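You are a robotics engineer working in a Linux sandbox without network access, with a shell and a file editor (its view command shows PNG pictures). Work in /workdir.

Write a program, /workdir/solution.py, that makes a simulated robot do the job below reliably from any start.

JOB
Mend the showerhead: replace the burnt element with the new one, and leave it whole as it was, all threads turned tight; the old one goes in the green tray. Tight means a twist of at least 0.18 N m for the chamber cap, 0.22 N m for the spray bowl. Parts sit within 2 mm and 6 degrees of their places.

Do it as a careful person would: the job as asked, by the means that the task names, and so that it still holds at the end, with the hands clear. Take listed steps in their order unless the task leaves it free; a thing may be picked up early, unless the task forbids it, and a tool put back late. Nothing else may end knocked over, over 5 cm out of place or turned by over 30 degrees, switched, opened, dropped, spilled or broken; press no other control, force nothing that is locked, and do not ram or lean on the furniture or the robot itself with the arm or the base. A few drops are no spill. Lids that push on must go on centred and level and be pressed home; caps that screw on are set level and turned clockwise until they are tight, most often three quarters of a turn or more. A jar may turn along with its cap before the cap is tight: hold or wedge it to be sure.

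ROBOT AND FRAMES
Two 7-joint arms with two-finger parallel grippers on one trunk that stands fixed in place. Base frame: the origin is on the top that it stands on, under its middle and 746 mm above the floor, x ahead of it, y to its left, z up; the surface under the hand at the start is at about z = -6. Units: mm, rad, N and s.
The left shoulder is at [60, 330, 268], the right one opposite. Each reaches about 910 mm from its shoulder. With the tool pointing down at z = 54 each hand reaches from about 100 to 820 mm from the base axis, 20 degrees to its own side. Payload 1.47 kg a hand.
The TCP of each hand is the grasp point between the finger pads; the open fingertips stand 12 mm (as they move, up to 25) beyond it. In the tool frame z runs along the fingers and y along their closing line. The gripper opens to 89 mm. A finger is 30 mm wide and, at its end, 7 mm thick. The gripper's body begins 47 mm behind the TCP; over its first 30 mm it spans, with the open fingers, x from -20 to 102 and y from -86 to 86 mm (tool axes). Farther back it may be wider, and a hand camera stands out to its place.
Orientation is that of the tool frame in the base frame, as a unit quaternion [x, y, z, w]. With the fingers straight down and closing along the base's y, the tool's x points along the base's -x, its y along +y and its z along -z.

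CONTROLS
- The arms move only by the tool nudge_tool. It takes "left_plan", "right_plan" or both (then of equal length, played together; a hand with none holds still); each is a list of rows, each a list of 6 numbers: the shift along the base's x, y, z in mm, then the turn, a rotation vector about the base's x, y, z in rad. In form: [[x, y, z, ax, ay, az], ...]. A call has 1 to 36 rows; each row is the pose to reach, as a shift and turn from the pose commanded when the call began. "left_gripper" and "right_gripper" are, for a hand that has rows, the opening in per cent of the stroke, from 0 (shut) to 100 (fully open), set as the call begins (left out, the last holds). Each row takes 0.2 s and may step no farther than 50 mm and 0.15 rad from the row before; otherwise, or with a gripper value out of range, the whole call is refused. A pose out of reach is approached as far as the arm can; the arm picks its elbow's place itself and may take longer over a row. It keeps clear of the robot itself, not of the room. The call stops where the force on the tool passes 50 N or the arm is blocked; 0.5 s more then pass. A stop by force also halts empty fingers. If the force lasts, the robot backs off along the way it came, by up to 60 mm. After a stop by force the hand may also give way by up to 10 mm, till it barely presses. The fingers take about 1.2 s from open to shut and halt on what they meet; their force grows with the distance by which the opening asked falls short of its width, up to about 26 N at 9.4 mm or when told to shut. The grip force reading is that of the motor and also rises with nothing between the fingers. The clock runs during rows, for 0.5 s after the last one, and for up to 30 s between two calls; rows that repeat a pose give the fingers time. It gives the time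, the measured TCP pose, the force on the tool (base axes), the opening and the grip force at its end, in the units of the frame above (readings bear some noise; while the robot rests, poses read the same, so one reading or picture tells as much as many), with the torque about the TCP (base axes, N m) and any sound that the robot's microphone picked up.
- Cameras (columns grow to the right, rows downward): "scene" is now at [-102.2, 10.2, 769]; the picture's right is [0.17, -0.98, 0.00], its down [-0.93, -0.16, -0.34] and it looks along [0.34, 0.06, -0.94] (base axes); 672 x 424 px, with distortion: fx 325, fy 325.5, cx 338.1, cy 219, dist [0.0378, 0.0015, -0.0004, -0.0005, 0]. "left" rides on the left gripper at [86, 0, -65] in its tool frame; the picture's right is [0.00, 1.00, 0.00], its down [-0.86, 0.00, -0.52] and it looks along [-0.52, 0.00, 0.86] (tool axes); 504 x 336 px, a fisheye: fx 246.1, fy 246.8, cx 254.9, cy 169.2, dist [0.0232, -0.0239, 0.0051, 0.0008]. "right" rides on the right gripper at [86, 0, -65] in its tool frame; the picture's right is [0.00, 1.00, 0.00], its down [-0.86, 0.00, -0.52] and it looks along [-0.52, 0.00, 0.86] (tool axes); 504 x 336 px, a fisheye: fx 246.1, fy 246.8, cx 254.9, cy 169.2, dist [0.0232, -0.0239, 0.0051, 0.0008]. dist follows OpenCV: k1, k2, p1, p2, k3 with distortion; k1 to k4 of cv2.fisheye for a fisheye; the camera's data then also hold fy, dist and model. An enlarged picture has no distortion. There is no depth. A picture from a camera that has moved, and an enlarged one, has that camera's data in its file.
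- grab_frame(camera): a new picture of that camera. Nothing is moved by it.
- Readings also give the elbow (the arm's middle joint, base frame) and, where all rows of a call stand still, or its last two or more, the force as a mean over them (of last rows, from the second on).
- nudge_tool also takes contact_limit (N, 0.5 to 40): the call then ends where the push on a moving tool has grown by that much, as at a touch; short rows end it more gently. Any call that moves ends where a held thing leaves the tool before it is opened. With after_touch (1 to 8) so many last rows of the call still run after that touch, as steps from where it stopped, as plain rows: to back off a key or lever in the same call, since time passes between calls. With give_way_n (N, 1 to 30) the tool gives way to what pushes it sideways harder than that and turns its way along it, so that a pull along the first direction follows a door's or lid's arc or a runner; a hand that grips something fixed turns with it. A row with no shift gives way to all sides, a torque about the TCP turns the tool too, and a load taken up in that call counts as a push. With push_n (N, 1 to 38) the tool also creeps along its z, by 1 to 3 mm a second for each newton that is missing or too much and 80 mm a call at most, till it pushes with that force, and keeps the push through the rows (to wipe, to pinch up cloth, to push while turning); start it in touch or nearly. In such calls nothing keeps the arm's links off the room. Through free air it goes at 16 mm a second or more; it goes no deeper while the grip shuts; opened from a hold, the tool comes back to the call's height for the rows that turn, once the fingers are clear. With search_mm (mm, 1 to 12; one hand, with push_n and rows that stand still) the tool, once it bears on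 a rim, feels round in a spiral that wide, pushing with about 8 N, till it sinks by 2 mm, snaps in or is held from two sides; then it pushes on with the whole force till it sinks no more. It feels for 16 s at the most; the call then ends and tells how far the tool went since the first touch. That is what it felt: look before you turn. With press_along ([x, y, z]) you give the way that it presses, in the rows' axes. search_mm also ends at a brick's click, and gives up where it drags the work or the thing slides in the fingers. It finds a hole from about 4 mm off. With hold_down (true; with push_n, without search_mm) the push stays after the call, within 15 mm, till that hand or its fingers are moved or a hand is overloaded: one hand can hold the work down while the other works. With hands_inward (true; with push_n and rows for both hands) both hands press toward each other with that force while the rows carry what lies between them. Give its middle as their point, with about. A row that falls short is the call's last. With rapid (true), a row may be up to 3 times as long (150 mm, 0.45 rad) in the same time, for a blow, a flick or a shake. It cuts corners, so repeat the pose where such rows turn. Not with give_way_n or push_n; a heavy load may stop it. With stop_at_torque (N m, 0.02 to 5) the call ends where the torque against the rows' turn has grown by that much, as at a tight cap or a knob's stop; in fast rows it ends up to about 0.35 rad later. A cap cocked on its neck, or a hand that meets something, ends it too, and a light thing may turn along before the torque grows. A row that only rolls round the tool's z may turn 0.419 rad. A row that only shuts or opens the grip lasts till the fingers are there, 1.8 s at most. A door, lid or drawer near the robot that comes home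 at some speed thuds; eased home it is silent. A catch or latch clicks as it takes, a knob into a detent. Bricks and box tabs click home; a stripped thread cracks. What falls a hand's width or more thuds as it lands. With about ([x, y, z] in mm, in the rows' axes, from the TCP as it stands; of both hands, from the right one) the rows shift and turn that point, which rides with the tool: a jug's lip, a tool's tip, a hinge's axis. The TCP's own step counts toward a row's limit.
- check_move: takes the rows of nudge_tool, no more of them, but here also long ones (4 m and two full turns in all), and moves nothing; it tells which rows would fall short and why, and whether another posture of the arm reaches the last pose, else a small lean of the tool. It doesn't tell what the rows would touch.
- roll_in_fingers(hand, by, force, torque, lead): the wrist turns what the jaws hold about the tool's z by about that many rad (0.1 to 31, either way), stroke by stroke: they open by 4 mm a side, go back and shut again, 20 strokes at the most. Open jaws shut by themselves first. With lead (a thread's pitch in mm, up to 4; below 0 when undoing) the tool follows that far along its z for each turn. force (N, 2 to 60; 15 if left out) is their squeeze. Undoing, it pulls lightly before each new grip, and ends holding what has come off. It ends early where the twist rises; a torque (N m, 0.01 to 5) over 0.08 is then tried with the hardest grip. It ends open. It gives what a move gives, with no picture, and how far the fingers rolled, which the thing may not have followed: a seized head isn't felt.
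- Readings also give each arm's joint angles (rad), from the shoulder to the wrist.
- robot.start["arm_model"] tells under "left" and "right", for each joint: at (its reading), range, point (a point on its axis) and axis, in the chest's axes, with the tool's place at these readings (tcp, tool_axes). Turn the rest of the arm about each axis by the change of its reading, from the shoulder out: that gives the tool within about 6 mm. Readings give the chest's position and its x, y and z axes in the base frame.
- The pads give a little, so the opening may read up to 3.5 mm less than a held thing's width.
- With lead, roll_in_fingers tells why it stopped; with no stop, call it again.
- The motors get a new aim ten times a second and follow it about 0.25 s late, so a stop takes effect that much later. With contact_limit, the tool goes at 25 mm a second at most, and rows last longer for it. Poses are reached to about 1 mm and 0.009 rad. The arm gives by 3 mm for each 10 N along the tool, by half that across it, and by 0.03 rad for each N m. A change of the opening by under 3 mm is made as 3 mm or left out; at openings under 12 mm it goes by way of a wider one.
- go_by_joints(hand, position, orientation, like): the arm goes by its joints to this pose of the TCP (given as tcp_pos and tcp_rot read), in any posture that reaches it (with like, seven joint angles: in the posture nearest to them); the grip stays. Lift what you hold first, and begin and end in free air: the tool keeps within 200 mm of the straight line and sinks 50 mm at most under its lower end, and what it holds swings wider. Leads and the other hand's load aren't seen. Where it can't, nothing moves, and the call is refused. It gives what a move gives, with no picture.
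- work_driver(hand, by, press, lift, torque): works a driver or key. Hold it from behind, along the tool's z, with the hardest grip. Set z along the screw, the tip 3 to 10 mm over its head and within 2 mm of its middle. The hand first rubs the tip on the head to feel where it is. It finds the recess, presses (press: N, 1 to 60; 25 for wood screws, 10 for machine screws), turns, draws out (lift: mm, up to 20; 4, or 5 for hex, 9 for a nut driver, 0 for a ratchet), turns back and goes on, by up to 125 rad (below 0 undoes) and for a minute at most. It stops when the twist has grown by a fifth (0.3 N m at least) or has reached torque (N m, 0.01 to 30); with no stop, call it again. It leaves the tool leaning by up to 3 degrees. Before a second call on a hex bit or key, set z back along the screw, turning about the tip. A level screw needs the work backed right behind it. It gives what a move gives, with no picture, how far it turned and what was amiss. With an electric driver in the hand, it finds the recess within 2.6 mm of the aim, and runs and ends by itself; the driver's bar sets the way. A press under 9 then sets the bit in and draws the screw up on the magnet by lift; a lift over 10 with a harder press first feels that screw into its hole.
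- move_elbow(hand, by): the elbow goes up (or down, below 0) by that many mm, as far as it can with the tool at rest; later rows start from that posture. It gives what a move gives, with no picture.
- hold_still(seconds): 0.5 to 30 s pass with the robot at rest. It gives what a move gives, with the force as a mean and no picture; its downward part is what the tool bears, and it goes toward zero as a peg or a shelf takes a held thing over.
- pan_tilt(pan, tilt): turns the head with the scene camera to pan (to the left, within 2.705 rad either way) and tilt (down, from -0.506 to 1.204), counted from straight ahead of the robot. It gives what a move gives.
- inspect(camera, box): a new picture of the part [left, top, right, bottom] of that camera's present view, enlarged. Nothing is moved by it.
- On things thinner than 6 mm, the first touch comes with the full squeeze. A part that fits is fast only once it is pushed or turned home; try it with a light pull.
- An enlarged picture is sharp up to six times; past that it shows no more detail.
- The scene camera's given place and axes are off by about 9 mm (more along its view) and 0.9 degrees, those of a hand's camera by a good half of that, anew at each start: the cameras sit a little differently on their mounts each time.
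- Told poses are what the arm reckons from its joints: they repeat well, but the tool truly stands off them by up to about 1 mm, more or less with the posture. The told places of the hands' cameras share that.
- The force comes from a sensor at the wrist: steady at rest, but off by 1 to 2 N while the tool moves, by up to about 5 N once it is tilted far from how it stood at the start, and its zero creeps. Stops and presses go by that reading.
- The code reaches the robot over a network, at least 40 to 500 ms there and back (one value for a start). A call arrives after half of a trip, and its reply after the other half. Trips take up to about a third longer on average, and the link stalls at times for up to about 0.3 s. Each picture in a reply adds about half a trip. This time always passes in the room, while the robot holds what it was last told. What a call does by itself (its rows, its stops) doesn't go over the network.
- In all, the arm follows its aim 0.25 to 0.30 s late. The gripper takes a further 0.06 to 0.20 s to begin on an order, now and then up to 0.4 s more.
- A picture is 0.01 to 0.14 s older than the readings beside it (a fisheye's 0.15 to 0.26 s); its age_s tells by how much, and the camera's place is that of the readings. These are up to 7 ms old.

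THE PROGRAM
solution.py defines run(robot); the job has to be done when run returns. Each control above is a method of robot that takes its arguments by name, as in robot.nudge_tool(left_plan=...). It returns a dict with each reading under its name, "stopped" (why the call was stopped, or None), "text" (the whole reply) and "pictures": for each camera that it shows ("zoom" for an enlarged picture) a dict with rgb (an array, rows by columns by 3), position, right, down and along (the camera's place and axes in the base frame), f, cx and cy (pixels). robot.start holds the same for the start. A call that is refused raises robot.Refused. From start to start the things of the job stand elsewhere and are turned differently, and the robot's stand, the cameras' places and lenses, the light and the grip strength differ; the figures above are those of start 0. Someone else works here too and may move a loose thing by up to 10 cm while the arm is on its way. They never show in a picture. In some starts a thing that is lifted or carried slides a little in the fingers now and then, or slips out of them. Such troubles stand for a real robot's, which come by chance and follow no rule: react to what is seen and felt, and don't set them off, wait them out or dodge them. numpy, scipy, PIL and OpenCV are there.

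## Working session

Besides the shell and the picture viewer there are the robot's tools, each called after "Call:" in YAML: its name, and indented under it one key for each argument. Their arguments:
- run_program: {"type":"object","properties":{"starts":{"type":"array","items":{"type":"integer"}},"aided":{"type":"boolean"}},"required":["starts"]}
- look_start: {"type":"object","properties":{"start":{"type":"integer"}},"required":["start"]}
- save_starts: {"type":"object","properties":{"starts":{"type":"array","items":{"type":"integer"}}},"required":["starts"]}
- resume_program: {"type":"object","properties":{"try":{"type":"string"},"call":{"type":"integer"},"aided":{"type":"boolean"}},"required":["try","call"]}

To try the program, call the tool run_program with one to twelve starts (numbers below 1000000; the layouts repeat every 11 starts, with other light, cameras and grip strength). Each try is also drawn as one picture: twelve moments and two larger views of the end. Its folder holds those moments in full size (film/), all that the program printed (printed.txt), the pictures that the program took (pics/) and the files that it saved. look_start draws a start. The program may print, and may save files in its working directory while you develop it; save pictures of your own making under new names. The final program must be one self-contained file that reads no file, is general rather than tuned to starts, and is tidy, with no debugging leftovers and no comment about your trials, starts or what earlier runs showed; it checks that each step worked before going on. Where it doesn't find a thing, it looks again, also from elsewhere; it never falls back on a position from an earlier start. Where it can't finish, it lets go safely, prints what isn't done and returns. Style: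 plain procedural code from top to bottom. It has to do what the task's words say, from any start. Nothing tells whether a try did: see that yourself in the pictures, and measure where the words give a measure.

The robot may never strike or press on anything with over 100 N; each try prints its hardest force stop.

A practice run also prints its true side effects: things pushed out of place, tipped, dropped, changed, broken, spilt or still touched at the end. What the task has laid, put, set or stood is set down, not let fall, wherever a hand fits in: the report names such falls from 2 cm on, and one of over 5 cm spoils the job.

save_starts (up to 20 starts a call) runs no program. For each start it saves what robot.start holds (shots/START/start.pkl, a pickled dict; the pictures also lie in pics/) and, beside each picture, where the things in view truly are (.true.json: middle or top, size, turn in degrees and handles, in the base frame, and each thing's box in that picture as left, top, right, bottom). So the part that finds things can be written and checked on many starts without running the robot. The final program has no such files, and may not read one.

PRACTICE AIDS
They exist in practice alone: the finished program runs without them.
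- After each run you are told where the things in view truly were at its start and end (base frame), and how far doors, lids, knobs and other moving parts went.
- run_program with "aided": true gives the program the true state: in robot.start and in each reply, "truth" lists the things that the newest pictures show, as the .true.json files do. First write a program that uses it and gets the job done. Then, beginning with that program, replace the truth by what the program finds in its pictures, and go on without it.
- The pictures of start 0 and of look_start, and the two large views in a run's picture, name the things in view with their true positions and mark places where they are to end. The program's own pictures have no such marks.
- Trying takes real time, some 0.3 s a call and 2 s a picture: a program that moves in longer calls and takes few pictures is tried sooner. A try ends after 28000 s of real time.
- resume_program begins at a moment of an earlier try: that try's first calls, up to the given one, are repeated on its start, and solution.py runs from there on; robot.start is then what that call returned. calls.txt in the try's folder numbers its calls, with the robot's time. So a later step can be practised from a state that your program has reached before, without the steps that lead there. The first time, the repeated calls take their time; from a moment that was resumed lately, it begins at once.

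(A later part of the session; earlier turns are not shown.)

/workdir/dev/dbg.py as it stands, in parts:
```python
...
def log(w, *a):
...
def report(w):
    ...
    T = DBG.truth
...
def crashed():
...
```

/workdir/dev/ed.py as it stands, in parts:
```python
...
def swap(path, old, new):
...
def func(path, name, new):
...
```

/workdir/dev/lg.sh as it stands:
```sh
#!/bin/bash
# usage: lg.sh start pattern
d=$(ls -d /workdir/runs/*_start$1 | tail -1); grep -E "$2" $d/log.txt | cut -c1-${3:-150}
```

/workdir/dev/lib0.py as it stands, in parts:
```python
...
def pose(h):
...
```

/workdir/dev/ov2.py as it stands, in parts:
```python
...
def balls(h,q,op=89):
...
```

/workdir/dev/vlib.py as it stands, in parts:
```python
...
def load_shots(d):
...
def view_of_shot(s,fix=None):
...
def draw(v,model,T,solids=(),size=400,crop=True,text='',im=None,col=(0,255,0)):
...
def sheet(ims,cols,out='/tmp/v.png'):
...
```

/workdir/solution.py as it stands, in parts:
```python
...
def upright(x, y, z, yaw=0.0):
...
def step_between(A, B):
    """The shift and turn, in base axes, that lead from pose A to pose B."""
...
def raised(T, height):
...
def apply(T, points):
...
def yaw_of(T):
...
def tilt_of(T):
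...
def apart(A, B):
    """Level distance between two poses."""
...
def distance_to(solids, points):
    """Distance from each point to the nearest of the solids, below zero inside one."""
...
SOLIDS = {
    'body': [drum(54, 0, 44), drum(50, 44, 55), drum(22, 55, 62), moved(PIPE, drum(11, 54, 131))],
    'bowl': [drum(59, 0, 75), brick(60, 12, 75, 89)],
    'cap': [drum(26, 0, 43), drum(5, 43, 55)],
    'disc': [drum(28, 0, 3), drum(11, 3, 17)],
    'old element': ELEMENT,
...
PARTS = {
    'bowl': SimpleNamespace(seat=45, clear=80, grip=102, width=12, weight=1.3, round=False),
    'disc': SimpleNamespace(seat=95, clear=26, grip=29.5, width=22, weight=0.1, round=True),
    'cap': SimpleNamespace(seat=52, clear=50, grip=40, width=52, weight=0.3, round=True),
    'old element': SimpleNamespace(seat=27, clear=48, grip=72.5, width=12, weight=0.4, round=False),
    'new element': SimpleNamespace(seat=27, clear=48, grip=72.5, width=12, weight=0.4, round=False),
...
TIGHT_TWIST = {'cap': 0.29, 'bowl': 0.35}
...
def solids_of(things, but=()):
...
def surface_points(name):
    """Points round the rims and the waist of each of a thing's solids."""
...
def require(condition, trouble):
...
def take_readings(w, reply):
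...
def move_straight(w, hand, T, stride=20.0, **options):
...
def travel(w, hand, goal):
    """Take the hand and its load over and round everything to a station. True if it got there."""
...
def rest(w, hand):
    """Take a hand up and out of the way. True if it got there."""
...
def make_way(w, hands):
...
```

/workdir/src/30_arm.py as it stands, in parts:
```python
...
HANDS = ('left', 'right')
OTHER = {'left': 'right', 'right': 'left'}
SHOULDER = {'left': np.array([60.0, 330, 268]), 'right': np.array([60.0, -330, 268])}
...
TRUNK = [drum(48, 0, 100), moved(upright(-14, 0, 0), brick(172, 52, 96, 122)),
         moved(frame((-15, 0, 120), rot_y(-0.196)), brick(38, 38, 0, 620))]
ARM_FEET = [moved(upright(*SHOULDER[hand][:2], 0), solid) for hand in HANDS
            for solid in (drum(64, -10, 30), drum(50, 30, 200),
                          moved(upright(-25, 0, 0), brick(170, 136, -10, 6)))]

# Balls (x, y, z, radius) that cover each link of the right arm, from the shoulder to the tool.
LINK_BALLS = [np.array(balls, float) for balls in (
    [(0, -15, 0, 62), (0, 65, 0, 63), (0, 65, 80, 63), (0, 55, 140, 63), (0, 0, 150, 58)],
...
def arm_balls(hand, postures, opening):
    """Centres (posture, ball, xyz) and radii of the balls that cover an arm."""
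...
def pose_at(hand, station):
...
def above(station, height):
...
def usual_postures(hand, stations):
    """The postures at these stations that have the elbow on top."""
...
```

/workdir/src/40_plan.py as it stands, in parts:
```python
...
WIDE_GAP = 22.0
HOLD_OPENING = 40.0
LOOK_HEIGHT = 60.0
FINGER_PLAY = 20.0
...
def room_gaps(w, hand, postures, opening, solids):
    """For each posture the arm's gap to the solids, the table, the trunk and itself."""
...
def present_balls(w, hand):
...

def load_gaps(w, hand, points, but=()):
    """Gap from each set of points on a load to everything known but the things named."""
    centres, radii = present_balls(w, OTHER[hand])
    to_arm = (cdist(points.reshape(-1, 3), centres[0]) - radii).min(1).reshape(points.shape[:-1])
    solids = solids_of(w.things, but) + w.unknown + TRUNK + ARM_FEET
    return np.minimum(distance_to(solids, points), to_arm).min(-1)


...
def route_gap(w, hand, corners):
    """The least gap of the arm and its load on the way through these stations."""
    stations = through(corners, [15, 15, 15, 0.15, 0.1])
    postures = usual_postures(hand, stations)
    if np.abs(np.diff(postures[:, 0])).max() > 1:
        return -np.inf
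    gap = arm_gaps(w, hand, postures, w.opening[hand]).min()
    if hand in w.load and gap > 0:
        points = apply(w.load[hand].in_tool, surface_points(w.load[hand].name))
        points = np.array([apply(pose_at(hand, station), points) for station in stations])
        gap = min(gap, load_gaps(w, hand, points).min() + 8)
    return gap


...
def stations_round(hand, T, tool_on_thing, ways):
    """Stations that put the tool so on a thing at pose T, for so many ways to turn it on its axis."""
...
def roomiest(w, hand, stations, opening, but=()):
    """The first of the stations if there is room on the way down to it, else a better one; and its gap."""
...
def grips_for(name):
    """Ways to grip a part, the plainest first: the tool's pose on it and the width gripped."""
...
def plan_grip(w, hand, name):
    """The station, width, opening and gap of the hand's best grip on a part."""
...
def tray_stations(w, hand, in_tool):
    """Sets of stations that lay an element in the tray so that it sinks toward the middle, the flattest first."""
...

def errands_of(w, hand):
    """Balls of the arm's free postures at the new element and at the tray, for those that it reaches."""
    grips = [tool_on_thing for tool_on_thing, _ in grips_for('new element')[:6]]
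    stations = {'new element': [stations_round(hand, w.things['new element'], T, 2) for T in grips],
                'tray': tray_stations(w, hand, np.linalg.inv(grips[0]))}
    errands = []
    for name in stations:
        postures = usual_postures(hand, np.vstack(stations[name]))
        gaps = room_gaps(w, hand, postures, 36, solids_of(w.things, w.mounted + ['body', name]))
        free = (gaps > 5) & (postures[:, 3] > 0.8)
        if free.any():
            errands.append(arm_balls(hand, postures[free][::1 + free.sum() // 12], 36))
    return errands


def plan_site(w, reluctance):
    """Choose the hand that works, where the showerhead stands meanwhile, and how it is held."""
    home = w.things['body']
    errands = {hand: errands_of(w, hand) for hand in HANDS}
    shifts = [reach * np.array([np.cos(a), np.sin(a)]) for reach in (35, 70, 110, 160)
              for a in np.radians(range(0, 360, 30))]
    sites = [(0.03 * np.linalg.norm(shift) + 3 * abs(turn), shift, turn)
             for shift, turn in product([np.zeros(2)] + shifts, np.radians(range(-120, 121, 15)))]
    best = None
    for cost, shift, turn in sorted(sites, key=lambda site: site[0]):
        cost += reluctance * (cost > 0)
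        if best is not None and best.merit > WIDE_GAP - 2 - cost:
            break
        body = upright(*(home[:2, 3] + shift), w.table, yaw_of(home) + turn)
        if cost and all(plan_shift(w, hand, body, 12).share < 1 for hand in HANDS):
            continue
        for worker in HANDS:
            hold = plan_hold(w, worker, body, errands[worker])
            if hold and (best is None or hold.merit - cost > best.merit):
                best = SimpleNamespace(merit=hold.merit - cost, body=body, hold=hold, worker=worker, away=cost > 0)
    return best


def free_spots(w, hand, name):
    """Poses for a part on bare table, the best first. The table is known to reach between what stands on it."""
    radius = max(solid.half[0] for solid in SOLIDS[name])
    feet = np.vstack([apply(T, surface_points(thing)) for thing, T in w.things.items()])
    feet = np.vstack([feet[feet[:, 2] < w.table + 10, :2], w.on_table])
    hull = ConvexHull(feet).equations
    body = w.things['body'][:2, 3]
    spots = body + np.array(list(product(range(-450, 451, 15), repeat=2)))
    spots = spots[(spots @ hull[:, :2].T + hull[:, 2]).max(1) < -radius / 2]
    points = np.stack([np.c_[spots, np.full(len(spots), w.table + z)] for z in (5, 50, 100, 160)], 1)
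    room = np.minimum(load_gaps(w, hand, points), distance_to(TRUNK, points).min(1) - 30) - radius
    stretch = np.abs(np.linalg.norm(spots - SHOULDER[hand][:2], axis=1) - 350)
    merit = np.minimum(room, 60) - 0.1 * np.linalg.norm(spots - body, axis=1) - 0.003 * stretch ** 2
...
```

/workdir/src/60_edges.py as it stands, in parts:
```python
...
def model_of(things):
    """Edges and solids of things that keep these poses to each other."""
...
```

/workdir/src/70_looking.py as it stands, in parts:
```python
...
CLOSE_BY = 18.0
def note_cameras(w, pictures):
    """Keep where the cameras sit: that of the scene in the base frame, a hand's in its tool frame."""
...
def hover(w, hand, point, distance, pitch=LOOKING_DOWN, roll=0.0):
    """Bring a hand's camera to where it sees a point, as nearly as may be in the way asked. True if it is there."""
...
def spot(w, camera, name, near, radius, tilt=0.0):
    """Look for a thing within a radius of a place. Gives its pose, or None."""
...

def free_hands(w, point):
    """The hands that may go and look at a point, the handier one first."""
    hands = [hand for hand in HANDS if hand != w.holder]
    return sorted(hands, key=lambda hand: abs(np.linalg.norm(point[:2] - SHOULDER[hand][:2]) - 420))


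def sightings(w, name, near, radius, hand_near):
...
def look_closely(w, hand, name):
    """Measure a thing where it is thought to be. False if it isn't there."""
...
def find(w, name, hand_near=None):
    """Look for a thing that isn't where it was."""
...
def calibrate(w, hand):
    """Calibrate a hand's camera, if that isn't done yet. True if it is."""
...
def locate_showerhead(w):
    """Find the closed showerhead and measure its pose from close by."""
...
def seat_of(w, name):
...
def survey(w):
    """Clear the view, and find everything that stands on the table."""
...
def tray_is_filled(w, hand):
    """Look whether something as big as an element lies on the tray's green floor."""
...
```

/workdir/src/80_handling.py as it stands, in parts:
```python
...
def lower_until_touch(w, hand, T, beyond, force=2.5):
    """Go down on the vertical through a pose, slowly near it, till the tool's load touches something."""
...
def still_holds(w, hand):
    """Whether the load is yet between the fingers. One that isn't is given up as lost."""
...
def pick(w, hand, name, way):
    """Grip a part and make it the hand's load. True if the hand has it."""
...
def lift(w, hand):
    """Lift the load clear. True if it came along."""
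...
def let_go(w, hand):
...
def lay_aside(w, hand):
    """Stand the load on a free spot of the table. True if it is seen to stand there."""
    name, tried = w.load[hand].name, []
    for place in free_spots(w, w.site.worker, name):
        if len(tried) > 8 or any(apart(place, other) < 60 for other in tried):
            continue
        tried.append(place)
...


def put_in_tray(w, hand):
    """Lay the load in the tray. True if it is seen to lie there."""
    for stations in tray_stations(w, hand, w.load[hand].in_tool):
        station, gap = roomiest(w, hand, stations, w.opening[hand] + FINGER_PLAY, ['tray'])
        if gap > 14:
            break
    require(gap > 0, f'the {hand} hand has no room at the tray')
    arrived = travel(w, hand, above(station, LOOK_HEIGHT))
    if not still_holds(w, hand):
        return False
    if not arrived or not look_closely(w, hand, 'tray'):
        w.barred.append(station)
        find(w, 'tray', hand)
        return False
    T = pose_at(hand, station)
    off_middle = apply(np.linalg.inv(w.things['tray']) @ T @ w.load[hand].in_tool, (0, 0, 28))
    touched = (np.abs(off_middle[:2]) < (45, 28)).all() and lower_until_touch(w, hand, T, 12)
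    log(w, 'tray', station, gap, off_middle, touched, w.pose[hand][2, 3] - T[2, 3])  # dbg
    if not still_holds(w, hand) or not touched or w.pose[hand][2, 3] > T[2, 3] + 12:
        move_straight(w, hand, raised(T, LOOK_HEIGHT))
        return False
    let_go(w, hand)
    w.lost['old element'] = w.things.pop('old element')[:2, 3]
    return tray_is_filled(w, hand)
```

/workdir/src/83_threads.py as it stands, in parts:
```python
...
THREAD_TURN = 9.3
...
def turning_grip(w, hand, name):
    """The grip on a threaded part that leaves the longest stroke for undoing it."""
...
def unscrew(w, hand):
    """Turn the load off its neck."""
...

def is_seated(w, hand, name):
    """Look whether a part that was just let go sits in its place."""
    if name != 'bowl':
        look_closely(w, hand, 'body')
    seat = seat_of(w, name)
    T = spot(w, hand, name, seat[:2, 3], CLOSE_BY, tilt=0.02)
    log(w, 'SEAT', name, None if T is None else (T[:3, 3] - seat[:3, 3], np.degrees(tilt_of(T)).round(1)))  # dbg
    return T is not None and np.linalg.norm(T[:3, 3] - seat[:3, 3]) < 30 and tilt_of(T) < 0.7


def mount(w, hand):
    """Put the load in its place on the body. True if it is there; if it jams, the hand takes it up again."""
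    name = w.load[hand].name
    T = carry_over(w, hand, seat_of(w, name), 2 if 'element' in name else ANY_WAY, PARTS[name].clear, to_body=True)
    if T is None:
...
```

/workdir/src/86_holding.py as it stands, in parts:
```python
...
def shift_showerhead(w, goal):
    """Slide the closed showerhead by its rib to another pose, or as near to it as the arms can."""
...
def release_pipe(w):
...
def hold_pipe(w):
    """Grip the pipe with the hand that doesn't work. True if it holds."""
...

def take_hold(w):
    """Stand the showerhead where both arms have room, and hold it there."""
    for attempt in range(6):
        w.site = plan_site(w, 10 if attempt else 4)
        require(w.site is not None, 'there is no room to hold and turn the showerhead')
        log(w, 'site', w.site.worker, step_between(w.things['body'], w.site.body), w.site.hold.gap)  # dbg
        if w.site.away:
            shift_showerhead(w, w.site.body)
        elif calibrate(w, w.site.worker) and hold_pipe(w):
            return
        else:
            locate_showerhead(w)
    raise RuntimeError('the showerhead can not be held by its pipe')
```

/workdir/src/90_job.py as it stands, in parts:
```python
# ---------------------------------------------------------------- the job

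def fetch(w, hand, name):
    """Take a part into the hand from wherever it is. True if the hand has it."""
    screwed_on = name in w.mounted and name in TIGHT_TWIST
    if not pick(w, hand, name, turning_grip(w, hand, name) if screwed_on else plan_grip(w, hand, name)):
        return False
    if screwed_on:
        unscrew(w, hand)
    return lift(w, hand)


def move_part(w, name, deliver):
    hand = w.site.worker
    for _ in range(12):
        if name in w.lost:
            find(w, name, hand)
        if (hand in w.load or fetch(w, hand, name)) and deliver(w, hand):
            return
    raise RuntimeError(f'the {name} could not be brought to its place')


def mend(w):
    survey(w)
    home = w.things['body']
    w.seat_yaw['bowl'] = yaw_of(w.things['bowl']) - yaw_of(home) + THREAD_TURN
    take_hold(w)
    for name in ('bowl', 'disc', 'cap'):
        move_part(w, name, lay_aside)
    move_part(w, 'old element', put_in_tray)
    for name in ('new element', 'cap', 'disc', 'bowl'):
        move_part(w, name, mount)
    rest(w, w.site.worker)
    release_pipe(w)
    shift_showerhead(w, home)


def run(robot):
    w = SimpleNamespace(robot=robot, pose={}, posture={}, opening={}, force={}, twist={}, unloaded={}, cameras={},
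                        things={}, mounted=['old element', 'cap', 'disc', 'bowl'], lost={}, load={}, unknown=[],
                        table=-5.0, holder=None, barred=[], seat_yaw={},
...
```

View /tmp/v.png

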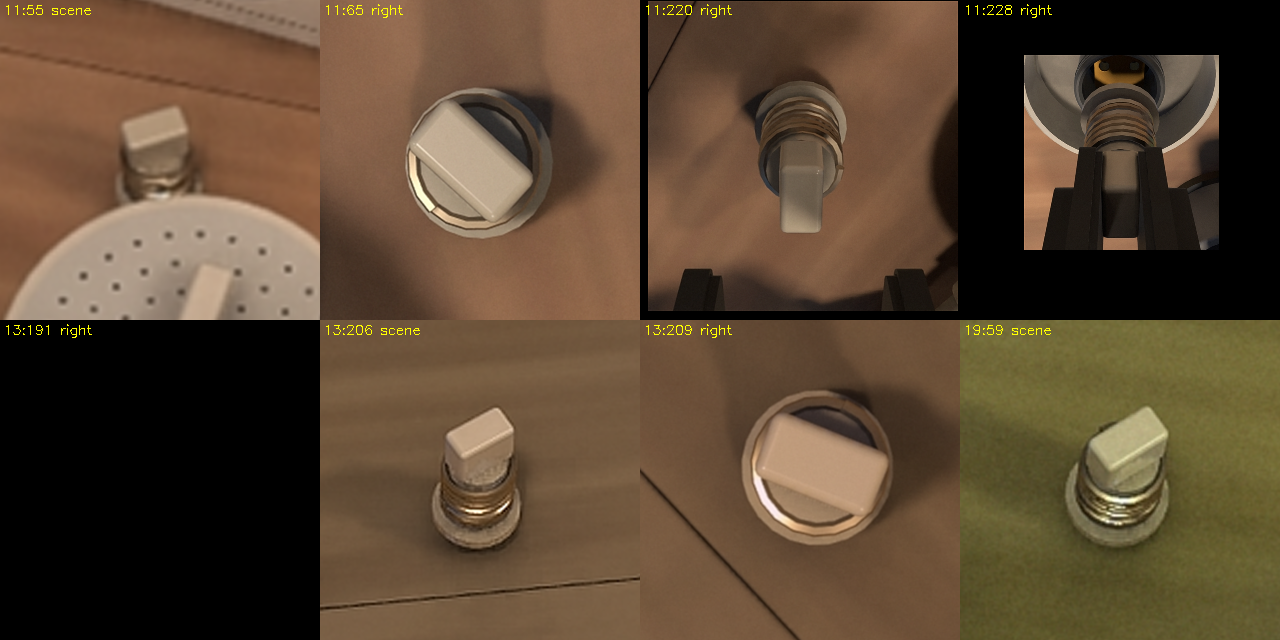

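```bash
cd /workdir && cat > /tmp/e.py <<'EOF'
exec(open('/workdir/dev/ed.py').read())
func('40_plan.py', 'errands_of', '''
def plan_tray(w, hand, in_tool, opening):
    """The station and gap for laying an element in the tray: the flattest way that has room enough."""
    best = None, -np.inf
    for stations in tray_stations(w, hand, in_tool):
        station, gap = roomiest(w, hand, stations, opening, ['tray'])
        if gap > best[1]:
            best = station, gap
        if gap > 14:
            break
    return best


def room_for(w, hand, name):
    """The gap that the hand has to take a part and, if that is the burnt element, to lay it in the tray."""
    way = plan_grip(w, hand, name)
    if name != 'old element':
        return way.gap
    in_tool = np.linalg.inv(pose_at(hand, way.station)) @ w.things[name]
    return min(way.gap, plan_tray(w, hand, in_tool, way.width + FINGER_PLAY)[1])


def errands_of(w, hand):
    """Balls of the arm's free postures at the new element and at the tray, for those that it reaches."""
    grips = [tool_on_thing for tool_on_thing, _ in grips_for('new element')[:6]]
    stations = {'new element': [stations_round(hand, w.things['new element'], T, 2) for T in grips],
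                'tray': tray_stations(w, hand, np.linalg.inv(grips[0]))}
    errands = []
    for name in stations:
        postures = usual_postures(hand, np.vstack(stations[name]))
        gaps = room_gaps(w, hand, postures, 36, solids_of(w.things, w.mounted + ['body', name]))
        free = (gaps > 5) & (postures[:, 3] > 0.8)
        if free.any():
            errands.append(arm_balls(hand, postures[free][::1 + free.sum() // 12], 36))
    return errands
''')
swap('40_plan.py', """        if best is not None and best.merit > WIDE_GAP - 2 - cost:
""", """        if (best is not None and best.merit > WIDE_GAP - 2 - cost) or (cost and 'bowl' not in w.mounted):
""")
func('40_plan.py', 'free_spots', '''
def free_spots(w, name):
    """Poses for a part on bare table, the best first. The table is known to reach between what stands on it."""
    radius, worker = max(solid.half[0] for solid in SOLIDS[name]), w.site.worker
    feet = np.vstack([apply(T, surface_points(thing)) for thing, T in w.things.items()])
    feet = np.vstack([feet[feet[:, 2] < w.table + 10, :2], UNDER_ROBOT])
    hull = ConvexHull(feet).equations
    body = w.things['body'][:2, 3]
    spots = body + np.array(list(product(range(-450, 451, 15), repeat=2)))
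    spots = spots[(spots @ hull[:, :2].T + hull[:, 2]).max(1) < -radius / 2]
    points = np.stack([np.c_[spots, np.full(len(spots), w.table + z)] for z in (5, 50, 100, 160)], 1)
    holder = arm_balls(OTHER[worker], w.site.hold.posture, HOLD_OPENING)
    room = np.minimum(load_gaps(w, points, holder), distance_to(TRUNK, points).min(1) - 30) - radius
    stretch = np.abs(np.linalg.norm(spots - SHOULDER[worker][:2], axis=1) - 350)
    merit = np.minimum(room, 60) - 0.1 * np.linalg.norm(spots - body, axis=1) - 0.003 * stretch ** 2
    return [upright(*spots[i], w.table) for i in np.argsort(-merit) if room[i] > 15]
''')
func('40_plan.py', 'load_gaps', '''
def load_gaps(w, points, other_arm):
    """Gap from each set of points on a load to everything known and to the other arm's balls."""
    centres, radii = other_arm
    to_arm = (cdist(points.reshape(-1, 3), centres[0]) - radii).min(1).reshape(points.shape[:-1])
    return np.minimum(distance_to(solids_of(w.things) + TRUNK + ARM_FEET, points), to_arm).min(-1)
''')
swap('40_plan.py', "load_gaps(w, hand, points).min() + 8", "load_gaps(w, points, present_balls(w, OTHER[hand])).min() + 8")
swap('30_arm.py', """
# Balls (x, y, z, radius)""", """UNDER_ROBOT = list(product((-40, 115), (-390, 390)))

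# Balls (x, y, z, radius)""")
func('70_looking.py', 'free_hands', '''
def free_hands(w, point):
    """The hands that may go and look at a point, the handier one first."""
    return sorted((hand for hand in HANDS if hand != w.holder), key=lambda hand: (
        abs(np.linalg.norm(point[:2] - SHOULDER[hand][:2]) - 420) + 20 * w.cameras[hand].doubt))
''')
swap('80_handling.py', "free_spots(w, w.site.worker, name)", "free_spots(w, name)")
func('80_handling.py', 'put_in_tray', '''
def put_in_tray(w, hand):
    """Lay the load in the tray. True if it is seen to lie there."""
    station, gap = plan_tray(w, hand, w.load[hand].in_tool, w.opening[hand] + FINGER_PLAY)
    if gap < 3:
        lay_aside(w, hand)
        return False
    arrived = travel(w, hand, above(station, LOOK_HEIGHT))
    if not still_holds(w, hand):
        return False
    if not arrived or not look_closely(w, hand, 'tray'):
        w.barred.append(station)
        find(w, 'tray', hand)
        return False
    T = pose_at(hand, station)
    off_middle = apply(np.linalg.inv(w.things['tray']) @ T @ w.load[hand].in_tool, (0, 0, 28))
    touched = (np.abs(off_middle[:2]) < (45, 28)).all() and lower_until_touch(w, hand, T, 12)
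    log(w, 'tray', station, gap, off_middle, touched, w.pose[hand][2, 3] - T[2, 3])  # dbg
    if not still_holds(w, hand) or not touched or w.pose[hand][2, 3] > T[2, 3] + 12:
        move_straight(w, hand, raised(T, LOOK_HEIGHT))
        return False
    let_go(w, hand)
    w.lost['old element'] = w.things.pop('old element')[:2, 3]
    return tray_is_filled(w, hand)
''')
func('83_threads.py', 'is_seated', '''
def is_seated(w, hand, name):
    """Look whether a part that was just let go sits in its place; in doubt, also from other sides."""
    for roll in (None, -1.0, 1.0):
        if roll is None or hover(w, hand, apply(seat_of(w, name), (0, 0, PARTS[name].grip)), 200, roll=roll):
            if name != 'bowl':
                look_closely(w, hand, 'body')
            seat = seat_of(w, name)
            T = spot(w, hand, name, seat[:2, 3], CLOSE_BY, tilt=0.02)
            log(w, 'SEAT', name, *([None] if T is None else (T[:3, 3] - seat[:3, 3], np.degrees(tilt_of(T)))))  # dbg
            if T is not None and np.abs(T[:3, 3] - seat[:3, 3]).max() < 3 and tilt_of(T) < 0.08:
                return True
    return False
''')
func('86_holding.py', 'take_hold', '''
def take_hold(w):
    """See to it that the showerhead stands where both arms have room, and is held there."""
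    if w.holder and apart(w.things['body'], w.site.body) < 10:
        return
    release_pipe(w)
    for attempt in range(6):
        make_way(w, HANDS)
        site = plan_site(w, 10 if attempt else 4)
        require(site is not None, 'there is no room to hold and turn the showerhead')
        log(w, 'site', site.worker, step_between(w.things['body'], site.body), site.hold.gap)  # dbg
        w.site = site
        if site.away:
            shift_showerhead(w, site.body)
        elif calibrate(w, site.worker) and hold_pipe(w):
            return
        elif 'bowl' in w.mounted:
            locate_showerhead(w)
        else:
            find(w, 'body')
    raise RuntimeError('the showerhead can not be held by its pipe')
''')
open('/workdir/src/90_job.py','w').write('''# ---------------------------------------------------------------- the job

def hand_for(w, name):
    """The hand that is to take a part. The pipe is let go only if the working hand has no room."""
    if (name in w.mounted and name in TIGHT_TWIST) or room_for(w, w.site.worker, name) > 3:
        return w.site.worker
    rest(w, w.site.worker)
    release_pipe(w)
    hand = max(HANDS, key=lambda hand: min(room_for(w, hand, name), 10) + 2 * (hand == w.site.worker))
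    require(room_for(w, hand, name) > 0, f'neither hand has room to take the {name}')
    require(calibrate(w, hand), f'the {hand} camera can not be calibrated')
    return hand


def fetch(w, hand, name):
    """Take a part into the hand from wherever it is. True if the hand has it."""
    screwed_on = name in w.mounted and name in TIGHT_TWIST
    if not pick(w, hand, name, turning_grip(w, hand, name) if screwed_on else plan_grip(w, hand, name)):
        return False
    if screwed_on:
        unscrew(w, hand)
    return lift(w, hand)


def move_part(w, name, deliver):
    """Fetch a part and deliver it, starting over from where things stand till that has worked."""
    for _ in range(12):
        if not w.load:
            if name in w.lost:
                find(w, name, w.site.worker)
            hand = hand_for(w, name)
            if name in TIGHT_TWIST and hand == w.site.worker:
                take_hold(w)
                hand = w.site.worker
            make_way(w, [OTHER[hand]])
            if not fetch(w, hand, name):
                continue
        if name in TIGHT_TWIST and hand != w.site.worker:
            lay_aside(w, hand)
        elif deliver(w, hand):
            return
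    raise RuntimeError(f'the {name} could not be brought to its place')


def set_down_loads(w):
    """Free the hands: a part that is still on the body stays there, any other is stood on the table."""
    for hand, load in list(w.load.items()):
        if load.name in w.mounted:
            let_go(w, hand)
        else:
            lay_aside(w, hand)


def withdraw(w):
    set_down_loads(w)
    make_way(w, HANDS)
    release_pipe(w)


def run(robot):
    w = SimpleNamespace(robot=robot, pose={}, posture={}, opening={}, force={}, twist={}, unloaded={}, cameras={},
                        things={}, mounted=['old element', 'cap', 'disc', 'bowl'], lost={}, load={}, unknown=[],
                        table=-5.0, holder=None, barred=[], seat_yaw={})
    take_readings(w, robot.start)
    note_cameras(w, robot.start['pictures'])
    w.aim = dict(w.pose)
    steps = [('take off the spray bowl', 'bowl', lay_aside),
             ('take off the baffle disc', 'disc', lay_aside),
             ('take off the chamber cap', 'cap', lay_aside),
             ('lay the burnt element in the tray', 'old element', put_in_tray),
             ('plug in the new element', 'new element', mount),
             ('screw the chamber cap tight', 'cap', mount),
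             ('put back the baffle disc', 'disc', mount),
             ('screw the spray bowl tight', 'bowl', mount)]
    try:
        survey(w)
        home = w.things['body']
        w.seat_yaw['bowl'] = yaw_of(w.things['bowl']) - yaw_of(home) + THREAD_TURN
        take_hold(w)
        while steps:
            move_part(w, *steps[0][1:])
            del steps[0]
        withdraw(w)
        shift_showerhead(w, home)
    except (RuntimeError, robot.Refused) as trouble:
        print(f'Stopped: {trouble}.')
        try:
            withdraw(w)
        except (RuntimeError, robot.Refused) as trouble:
            print(f'The hands are not clear: {trouble}.')
    except Exception:  # dbg
        crashed()  # dbg
    print('Not done: ' + ', '.join(step[0] for step in steps) + '.' if steps else 'The showerhead is mended.')
    report(w)  # dbg
''')
EOF
python3 /tmp/e.py
cat > dev/build.py <<'EOF'
import sys,glob
src=''.join(open(f).read().rstrip('\n')+'\n\n\n' for f in sorted(glob.glob('/workdir/src/*.py')))
if len(sys.argv)==1: src='\n'.join(l for l in src.split('\n') if not l.endswith('# dbg'))
src+=''.join(open(f).read().rstrip('\n')+'\n\n\n' for f in sys.argv[1:])
open('/workdir/solution.py','w').write(src.rstrip('\n')+'\n')
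compile(src,'solution.py','exec'); print(len(src.split('\n')),'lines')
EOF
python3 dev/build.py dev/dbg.py
```

```text
1854 lines
```

Call:
run_program:
  starts: [20,21,23,25,27,28,29]
  aided: true

```text
start 20: the program ran to its end; ended at 494 s after 255 calls; force stops 0; side effects: shower body is still touched; shower bowl is still touched; picture: runs/027_start20/film.png
truly, at the start (base frame, mm): showerhead body middle [122.0, -173.0, 23.0], turned -91.0 degrees; new element middle [229.0, -469.0, 23.0], turned 48.0 degrees; spray bowl middle [121.0, -211.0, 81.0], turned -91.0 degrees; showerhead leaflet middle [433.0, -107.0, 124.0], turned -78.0 degrees
truly, at the end (base frame, mm): showerhead body middle [-79.0, -167.0, 23.0], turned 13.0 degrees; new element middle [229.0, -469.0, 23.0], turned 48.0 degrees; spray bowl middle [-44.0, -157.0, 172.0], turned -105.0 degrees; green tray top [90.0, -531.0, -4.0], turned -89.0 degrees; small wooden block middle [209.0, -362.0, -1.0], turned -94.0 degrees; tray middle [90.0, -531.0, 6.0], turned -89.0 degrees
Stopped: there is no place to set down the bowl.
The hands are not clear: there is no place to set down the bowl.
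Not done: take off the spray bowl, take off the baffle disc, take off the chamber cap, lay the burnt element in the tray, plug in the new element, screw the chamber cap tight, put back the baffle disc, screw the spray bowl tight.
END new [ 270 -311   31]t0 bowl[ -3   1 180]t0 old t None cpu 80

start 21: the program ran to its end; ended at 133 s after 69 calls; force stops 0; side effects: none; picture: runs/027_start21/film.png
truly, at the start (base frame, mm): showerhead body middle [147.0, -132.0, 30.0], turned 90.0 degrees; new element middle [140.0, 18.0, 30.0], turned 32.0 degrees; spray bowl middle [147.0, -93.0, 89.0], turned 90.0 degrees; green tray top [193.0, 136.0, 3.0], turned 55.0 degrees; tray middle [193.0, 136.0, 13.0], turned 55.0 degrees
truly, at the end (base frame, mm): showerhead body middle [147.0, -132.0, 30.0], turned 90.0 degrees; new element middle [140.0, 18.0, 30.0], turned 32.0 degrees; spray bowl middle [147.0, -93.0, 89.0], turned 90.0 degrees; green tray top [193.0, 136.0, 3.0], turned 55.0 degrees
Stopped: there is no room to hold and turn the showerhead.
Not done: take off the spray bowl, take off the baffle disc, take off the chamber cap, lay the burnt element in the tray, plug in the new element, screw the chamber cap tight, put back the baffle disc, screw the spray bowl tight.
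END new [ -7 112  31]t0 bowl[ 0  0 90]t0 old t None cpu 34

start 23: the program ran to its end; ended at 871 s after 417 calls; force stops 0; side effects: none; picture: runs/027_start23/film.png
truly, at the start (base frame, mm): showerhead body middle [159.0, 169.0, 30.0], turned -87.0 degrees; new element middle [149.0, -9.0, 30.0], turned -130.0 degrees; spray bowl middle [162.0, 130.0, 88.0], turned -87.0 degrees; green tray top [42.0, -146.0, 3.0], turned -136.0 degrees; showerhead leaflet middle [465.0, 109.0, 131.0], turned -105.0 degrees; small wooden block middle [224.0, -88.0, 6.0], turned -97.0 degrees
truly, at the end (base frame, mm): showerhead body middle [160.0, 169.0, 30.0], turned -88.0 degrees; spray bowl middle [161.0, 131.0, 88.0], turned -88.0 degrees; burnt element middle [39.0, -142.0, 17.0], turned 111.0 degrees; green tray top [42.0, -146.0, 3.0], turned -136.0 degrees
The showerhead is mended.
END new [ 0  0 58]t0 bowl[ 0  0 89]t0 old t 95 cpu 26

start 25: the program ran to its end; ended at 764 s after 414 calls; force stops 0; side effects: none; picture: runs/027_start25/film.png
truly, at the start (base frame, mm): showerhead body middle [125.0, 134.0, 28.0], turned -89.0 degrees; new element middle [141.0, -9.0, 28.0], turned -161.0 degrees; spray bowl middle [126.0, 96.0, 86.0], turned -89.0 degrees; green tray top [9.0, -147.0, 1.0], turned -94.0 degrees; showerhead leaflet middle [460.0, 124.0, 129.0], turned -100.0 degrees; small wooden block middle [204.0, -76.0, 4.0], turned -96.0 degrees
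truly, at the end (base frame, mm): showerhead body middle [125.0, 135.0, 28.0], turned -90.0 degrees; new element middle [125.0, 97.0, 55.0], turned -90.0 degrees; spray bowl middle [125.0, 97.0, 86.0], turned -97.0 degrees; burnt element middle [2.0, -143.0, 15.0], turned 107.0 degrees; green tray top [5.0, -140.0, 1.0], turned -96.0 degrees
MOVED cap [-15. -47.] 468.4
The showerhead is mended.
END new [ 0  0 58]t0 bowl[ 0  0 89]t0 old t 95 cpu 27

start 27: the program ran to its end; ended at 532 s after 294 calls; force stops 1, the hardest at 50 N; side effects: none; picture: runs/027_start27/film.png
truly, at the start (base frame, mm): showerhead body middle [172.0, 202.0, 27.0], turned -88.0 degrees; new element middle [44.0, 118.0, 27.0], turned -129.0 degrees; spray bowl middle [173.0, 164.0, 85.0], turned -88.0 degrees; green tray top [86.0, -144.0, 0.0], turned -62.0 degrees; showerhead leaflet middle [424.0, 138.0, 128.0], turned -78.0 degrees; small wooden block middle [205.0, -11.0, 3.0], turned -96.0 degrees
truly, at the end (base frame, mm): showerhead body middle [113.0, 208.0, 27.0], turned -106.0 degrees; new element middle [101.0, 171.0, 54.0], turned -106.0 degrees; baffle disc middle [294.0, -30.0, 4.0], turned 164.0 degrees; chamber cap middle [178.0, 246.0, 22.0], turned -12.0 degrees; spray bowl middle [279.0, -151.0, 40.0], turned 90.0 degrees; burnt element middle [95.0, -142.0, 14.0], turned -43.0 degrees; green tray top [93.0, -148.0, 0.0], turned -65.0 degrees; small wooden block middle [205.0, -11.0, 3.0], turned -96.0 degrees; showerhead leaflet middle [424.0, 138.0, 128.0], turned -78.0 degrees; tray middle [93.0, -148.0, 10.0], turned -65.0 degrees
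SLID cap [ 4.72 -1.04 13.32] 21 478.4
SLID cap [ 8.89 -0.33  9.46] 55 480.3
SLID cap [ 9.23 -0.33  8.1 ] 61 487.5
SLID cap [ 8.72 -0.41  8.4 ] 62 490.7
Stopped: the cap is no longer between the fingers.
Not done: screw the chamber cap tight, put back the baffle disc, screw the spray bowl tight.
END new [-1  0 58]t0 bowl[ 177 -322   44]t0 old t 95 cpu 22

start 28: the program ran to its end; ended at 282 s after 166 calls; force stops 0; side effects: none; picture: runs/027_start28/film.png
truly, at the start (base frame, mm): showerhead body middle [176.0, 152.0, 22.0], turned -60.0 degrees; new element middle [178.0, 2.0, 22.0], turned 89.0 degrees; spray bowl middle [195.0, 118.0, 81.0], turned -60.0 degrees; green tray top [50.0, -175.0, -5.0], turned -119.0 degrees; showerhead leaflet middle [443.0, -52.0, 124.0], turned -92.0 degrees; small wooden block middle [236.0, -142.0, -2.0], turned -93.0 degrees
truly, at the end (base frame, mm): showerhead body middle [176.0, 152.0, 22.0], turned -60.0 degrees; new element middle [178.0, 2.0, 22.0], turned 89.0 degrees; spray bowl middle [195.0, 118.0, 81.0], turned -60.0 degrees; green tray top [50.0, -175.0, -5.0], turned -119.0 degrees
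Stopped: the bowl is nowhere to be seen.
Not done: take off the spray bowl, take off the baffle disc, take off the chamber cap, lay the burnt element in the tray, plug in the new element, screw the chamber cap tight, put back the baffle disc, screw the spray bowl tight.
END new [ -17 -117   31]t0 bowl[ 0 -1 90]t0 old t None cpu 26

start 29: the program ran to its end; ended at 409 s after 211 calls; force stops 0; side effects: shower body is still touched; shower chamber is still touched; picture: runs/027_start29/film.png
truly, at the start (base frame, mm): showerhead body middle [165.0, 142.0, 22.0], turned -52.0 degrees; new element middle [104.0, -15.0, 22.0], turned 155.0 degrees; spray bowl middle [189.0, 111.0, 80.0], turned -52.0 degrees; green tray top [74.0, -152.0, -5.0], turned -104.0 degrees; showerhead leaflet middle [388.0, 128.0, 123.0], turned -88.0 degrees; small wooden block middle [213.0, -25.0, -2.0], turned -88.0 degrees; tray middle [74.0, -152.0, 5.0], turned -104.0 degrees
truly, at the end (base frame, mm): showerhead body middle [212.0, 167.0, 22.0], turned -81.0 degrees; new element middle [104.0, -15.0, 22.0], turned 155.0 degrees; baffle disc middle [144.0, 53.0, -1.0], turned 91.0 degrees; chamber cap middle [82.0, 145.0, 353.0], turned -90.0 degrees; spray bowl middle [292.0, -202.0, 35.0], turned -90.0 degrees; burnt element middle [218.0, 129.0, 49.0], turned -81.0 degrees; green tray top [74.0, -152.0, -5.0], turned -104.0 degrees; showerhead leaflet middle [388.0, 128.0, 123.0], turned -88.0 degrees; small wooden block middle [213.0, -25.0, -2.0], turned -88.0 degrees; tray middle [74.0, -152.0, 5.0], turned -104.0 degrees
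Stopped: there is no place to set down the cap.
The hands are not clear: there is no place to set down the cap.
Not done: take off the chamber cap, lay the burnt element in the tray, plug in the new element, screw the chamber cap tight, put back the baffle disc, screw the spray bowl tight.
END new [-114 -144   32]t0 bowl[  74 -331   45]t0 old t 0 cpu 51
```

```bash
cd /workdir && dev/lg.sh 20 'SEEN|site|shifted|calibrated|False|>' 150 | grep -v "SEEN bowl" | head -40; echo; dev/lg.sh 21 'SEEN|site|shifted|calibrated|False|>' 150 | grep -v "SEEN bowl" | head; echo;  dev/lg.sh 28 'best fit|calibrated' 100 | head -12
```

```text
 13   16.4 SEEN leaflet [0. 0. 0.] err [-188.34   64.03    3.42] 178.9 tilt 0
 45   73.2 calibrated left 5 [   0.12    5.03    4.28   -0.12    0.48   -0.2   121.53 -211.75   35.49   -0.95] 1.05
 53   88.1 SEEN body [0. 0. 0.] err [-0.21 -0.22 -1.51] -0.1 tilt 0
 57   88.1 SEEN leaflet [ -8.57 -20.89  -0.08] err [-196.92   43.14   -1.59] 178.9 tilt 0
 68  112.9 SEEN tray [0. 0. 0.] err [-1.38  2.32 -7.71] -1.3 tilt 0
 78  132.0 SEEN new element [0. 0. 0.] err [ 0.63 -0.24 -1.67] 3.7 tilt 0
 93  159.7 SEEN block [0. 0. 0.] err [-0.21 -0.41 -1.98] -0.1 tilt 0
 96  164.6 site right [-95.26  55.     0.     0.     0.     0.79] 11.49
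108  214.7 calibrated right 5 [  -3.03   -0.04   -0.19    0.22   -0.17    0.43  121.09 -211.03   35.17   -1.46] 1.86
118  233.4 shifted 15 [ 0.3  0.1 -0.9] -0.01
129  247.7 site right [-70.     0.     0.     0.     0.     0.79] 24.96
140  284.8 shifted 15 [1.1 0.7 0.4] -0.02
148  295.0 site right [0. 0. 0. 0. 0. 0.] 25.72
169  326.4 SEEN body [0. 0. 0.] err [-0.25  0.33 -1.83] 0.2 tilt 0
169  326.4 site right [0.   0.   0.   0.   0.   0.26] 26.07
190  374.6 shifted 6 [ 0.1  0.1 -0.3] -0.02
200  387.7 site right [0. 0. 0. 0. 0. 0.] 26.09
240  471.4      > nudge_tool stopped in row 5 (right hand): touch
240  471.4 pull False 1.3 0.1
251  494.1 set down False 135.63 [ 0.  -0.1 -1.7]
251  494.1 set down False 135.63 [ 0.  -0.1 -1.7]

  9   12.2 SEEN leaflet [0. 0. 0.]
 28   50.0 calibrated left 5 [  -0.61    2.97   -3.86    0.18   -0.15    0.57  147.19  -94.33   41.9  -178.97] 3.06
 35   61.9 SEEN body [0. 0. 0.] err [-0.03 -1.   -2.1 ] 0.5 tilt 0
 39   61.9 SEEN leaflet [ -2.18 -27.66  -0.04] err [489.45  41.25  -2.15] 13.6 tilt 0
 45   73.8 SEEN tray [0. 0. 0.] err [ 1.92 -1.58 -2.49] -0.2 tilt 0
 54   88.2 SEEN new element [0. 0. 0.] err [ 0.99 -1.33 -2.89] 0.7 tilt 0
 64  107.2 SEEN block [0. 0. 0.] err [ 0.51 -1.39 -2.26] -0.4 tilt 0

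  9   13.3 best fit leaflet [0.72 0.72 0.33 0.31]
 11   13.3 best fit bowl [0. 0. 0. 0.]
 12   13.3 best fit bowl [0.07 0.07 0.06 0.05]
 13   13.3 best fit bowl [0.07 0.04 0.04 0.04]
 17   21.1 best fit bowl [0.05 0.04 0.03 0.03]
 18   21.1 best fit bowl [0.06 0.04 0.04 0.04]
 22   26.4 best fit bowl [0.07 0.07 0.07 0.07]
 23   26.4 best fit bowl [0.07 0.07 0.07 0.07]
 27   30.5 best fit bowl [0.06 0.06 0.06 0.05]
 31   33.6 best fit bowl [0.07 0.07 0.07 0.07]
 32   33.6 best fit bowl [0.09 0.08 0.08 0.08]
 36   37.8 best fit bowl [0.05 0.05 0.04 0.03]
```

View /workdir/runs/027_start20/film.png

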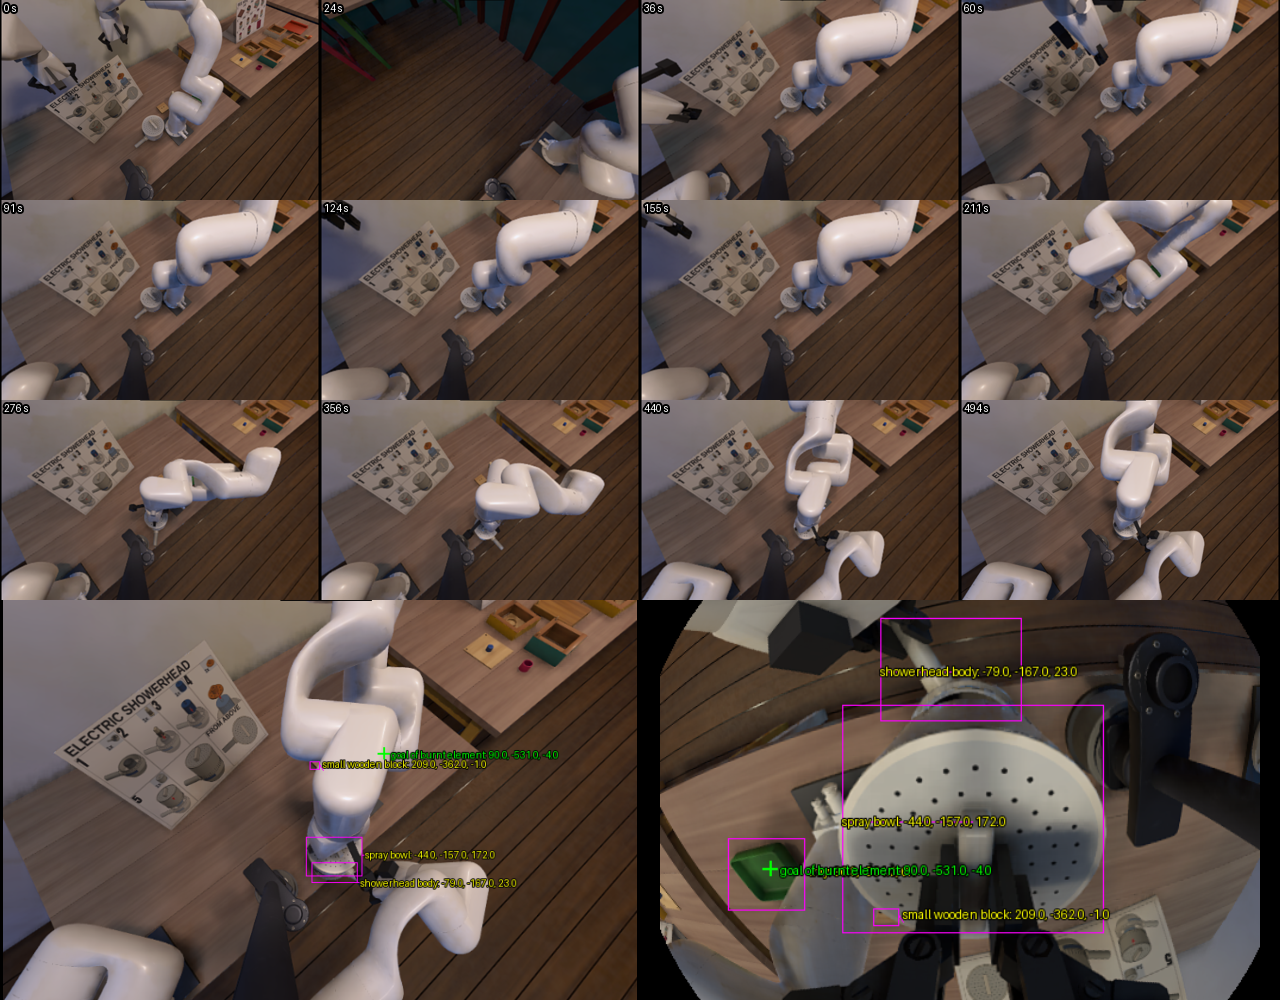

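```bash
cd /workdir && cat > dev/v9.py <<'EOF'
exec(open('/workdir/dev/vlib.py').read())
ims=[]; m=model_of({'leaflet':np.eye(4)})
for d in sys.argv[1:]:
    S=load_shots(d)
    last=[s for s in S if 'leaflet' in s['things']]
    for s in [s for s in S if s['tag']=='spot leaflet'][:2]:
        v=view_of_shot(s)
        im=draw(v,m,last[0]['things']['leaflet'],size=420,crop=False,text=f"{d[-2:]} {s['call']} {s['radius']}")
        ims.append(im)
sheet(ims[0::2]+ims[1::2],3)
EOF
python3 dev/v9.py runs/027_start20 runs/027_start21 runs/027_start28; for s in 20 21 23 25 27 28 29; do dev/lg.sh $s leaflet 100 | head -3; done
```

```text
 12   16.4 spot scene leaflet (400, 0) 450 [0.65 0.61 0.55 0.53]
 13   16.4 best fit leaflet [0.7  0.67 0.62 0.33]
 13   16.4 SEEN leaflet [0. 0. 0.] err [-188.34   64.03    3.42] 178.9 tilt 0
  8   12.2 spot scene leaflet (400, 0) 450 [0.94 0.49 0.43 0.41]
  9   12.2 best fit leaflet [0.99 0.98 0.24 0.22]
  9   12.2 SEEN leaflet [0. 0. 0.]
  8   13.8 spot scene leaflet (400, 0) 450 [0.6  0.6  0.56 0.56]
  9   13.8 best fit leaflet [0.51 0.5  0.22 0.21]
 10   13.8 best fit leaflet [0.73 0.25 0.2  0.11]
  8   11.8 spot scene leaflet (400, 0) 450 [0.66 0.62 0.46 0.21]
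  9   11.8 best fit leaflet [0.83 0.52 0.36 0.32]
  9   11.8 SEEN leaflet [0. 0. 0.] err [-28.63  -4.32   9.98] -0.3 tilt 0
  8   12.0 spot scene leaflet (400, 0) 450 [0.48 0.32 0.26 0.25]
  9   12.0 best fit leaflet [0.68 0.27 0.12 0.12]
  9   12.0 SEEN leaflet [0. 0. 0.] err [ 4.9  -0.96 12.27] -1.5 tilt 0
  8   13.3 spot scene leaflet (400, 0) 450 [0.69 0.68 0.67 0.66]
  9   13.3 best fit leaflet [0.72 0.72 0.33 0.31]
  9   13.3 SEEN leaflet [0. 0. 0.] err [-198.73   80.69    2.82] -179.9 tilt 0
  8   12.8 spot scene leaflet (400, 0) 450 [0.6  0.55 0.49 0.41]
  9   12.8 best fit leaflet [0.65 0.53 0.14 0.  ]
  9   12.8 SEEN leaflet [0. 0. 0.] err [-27.61 -13.78  18.1 ] -0.6 tilt 0
```

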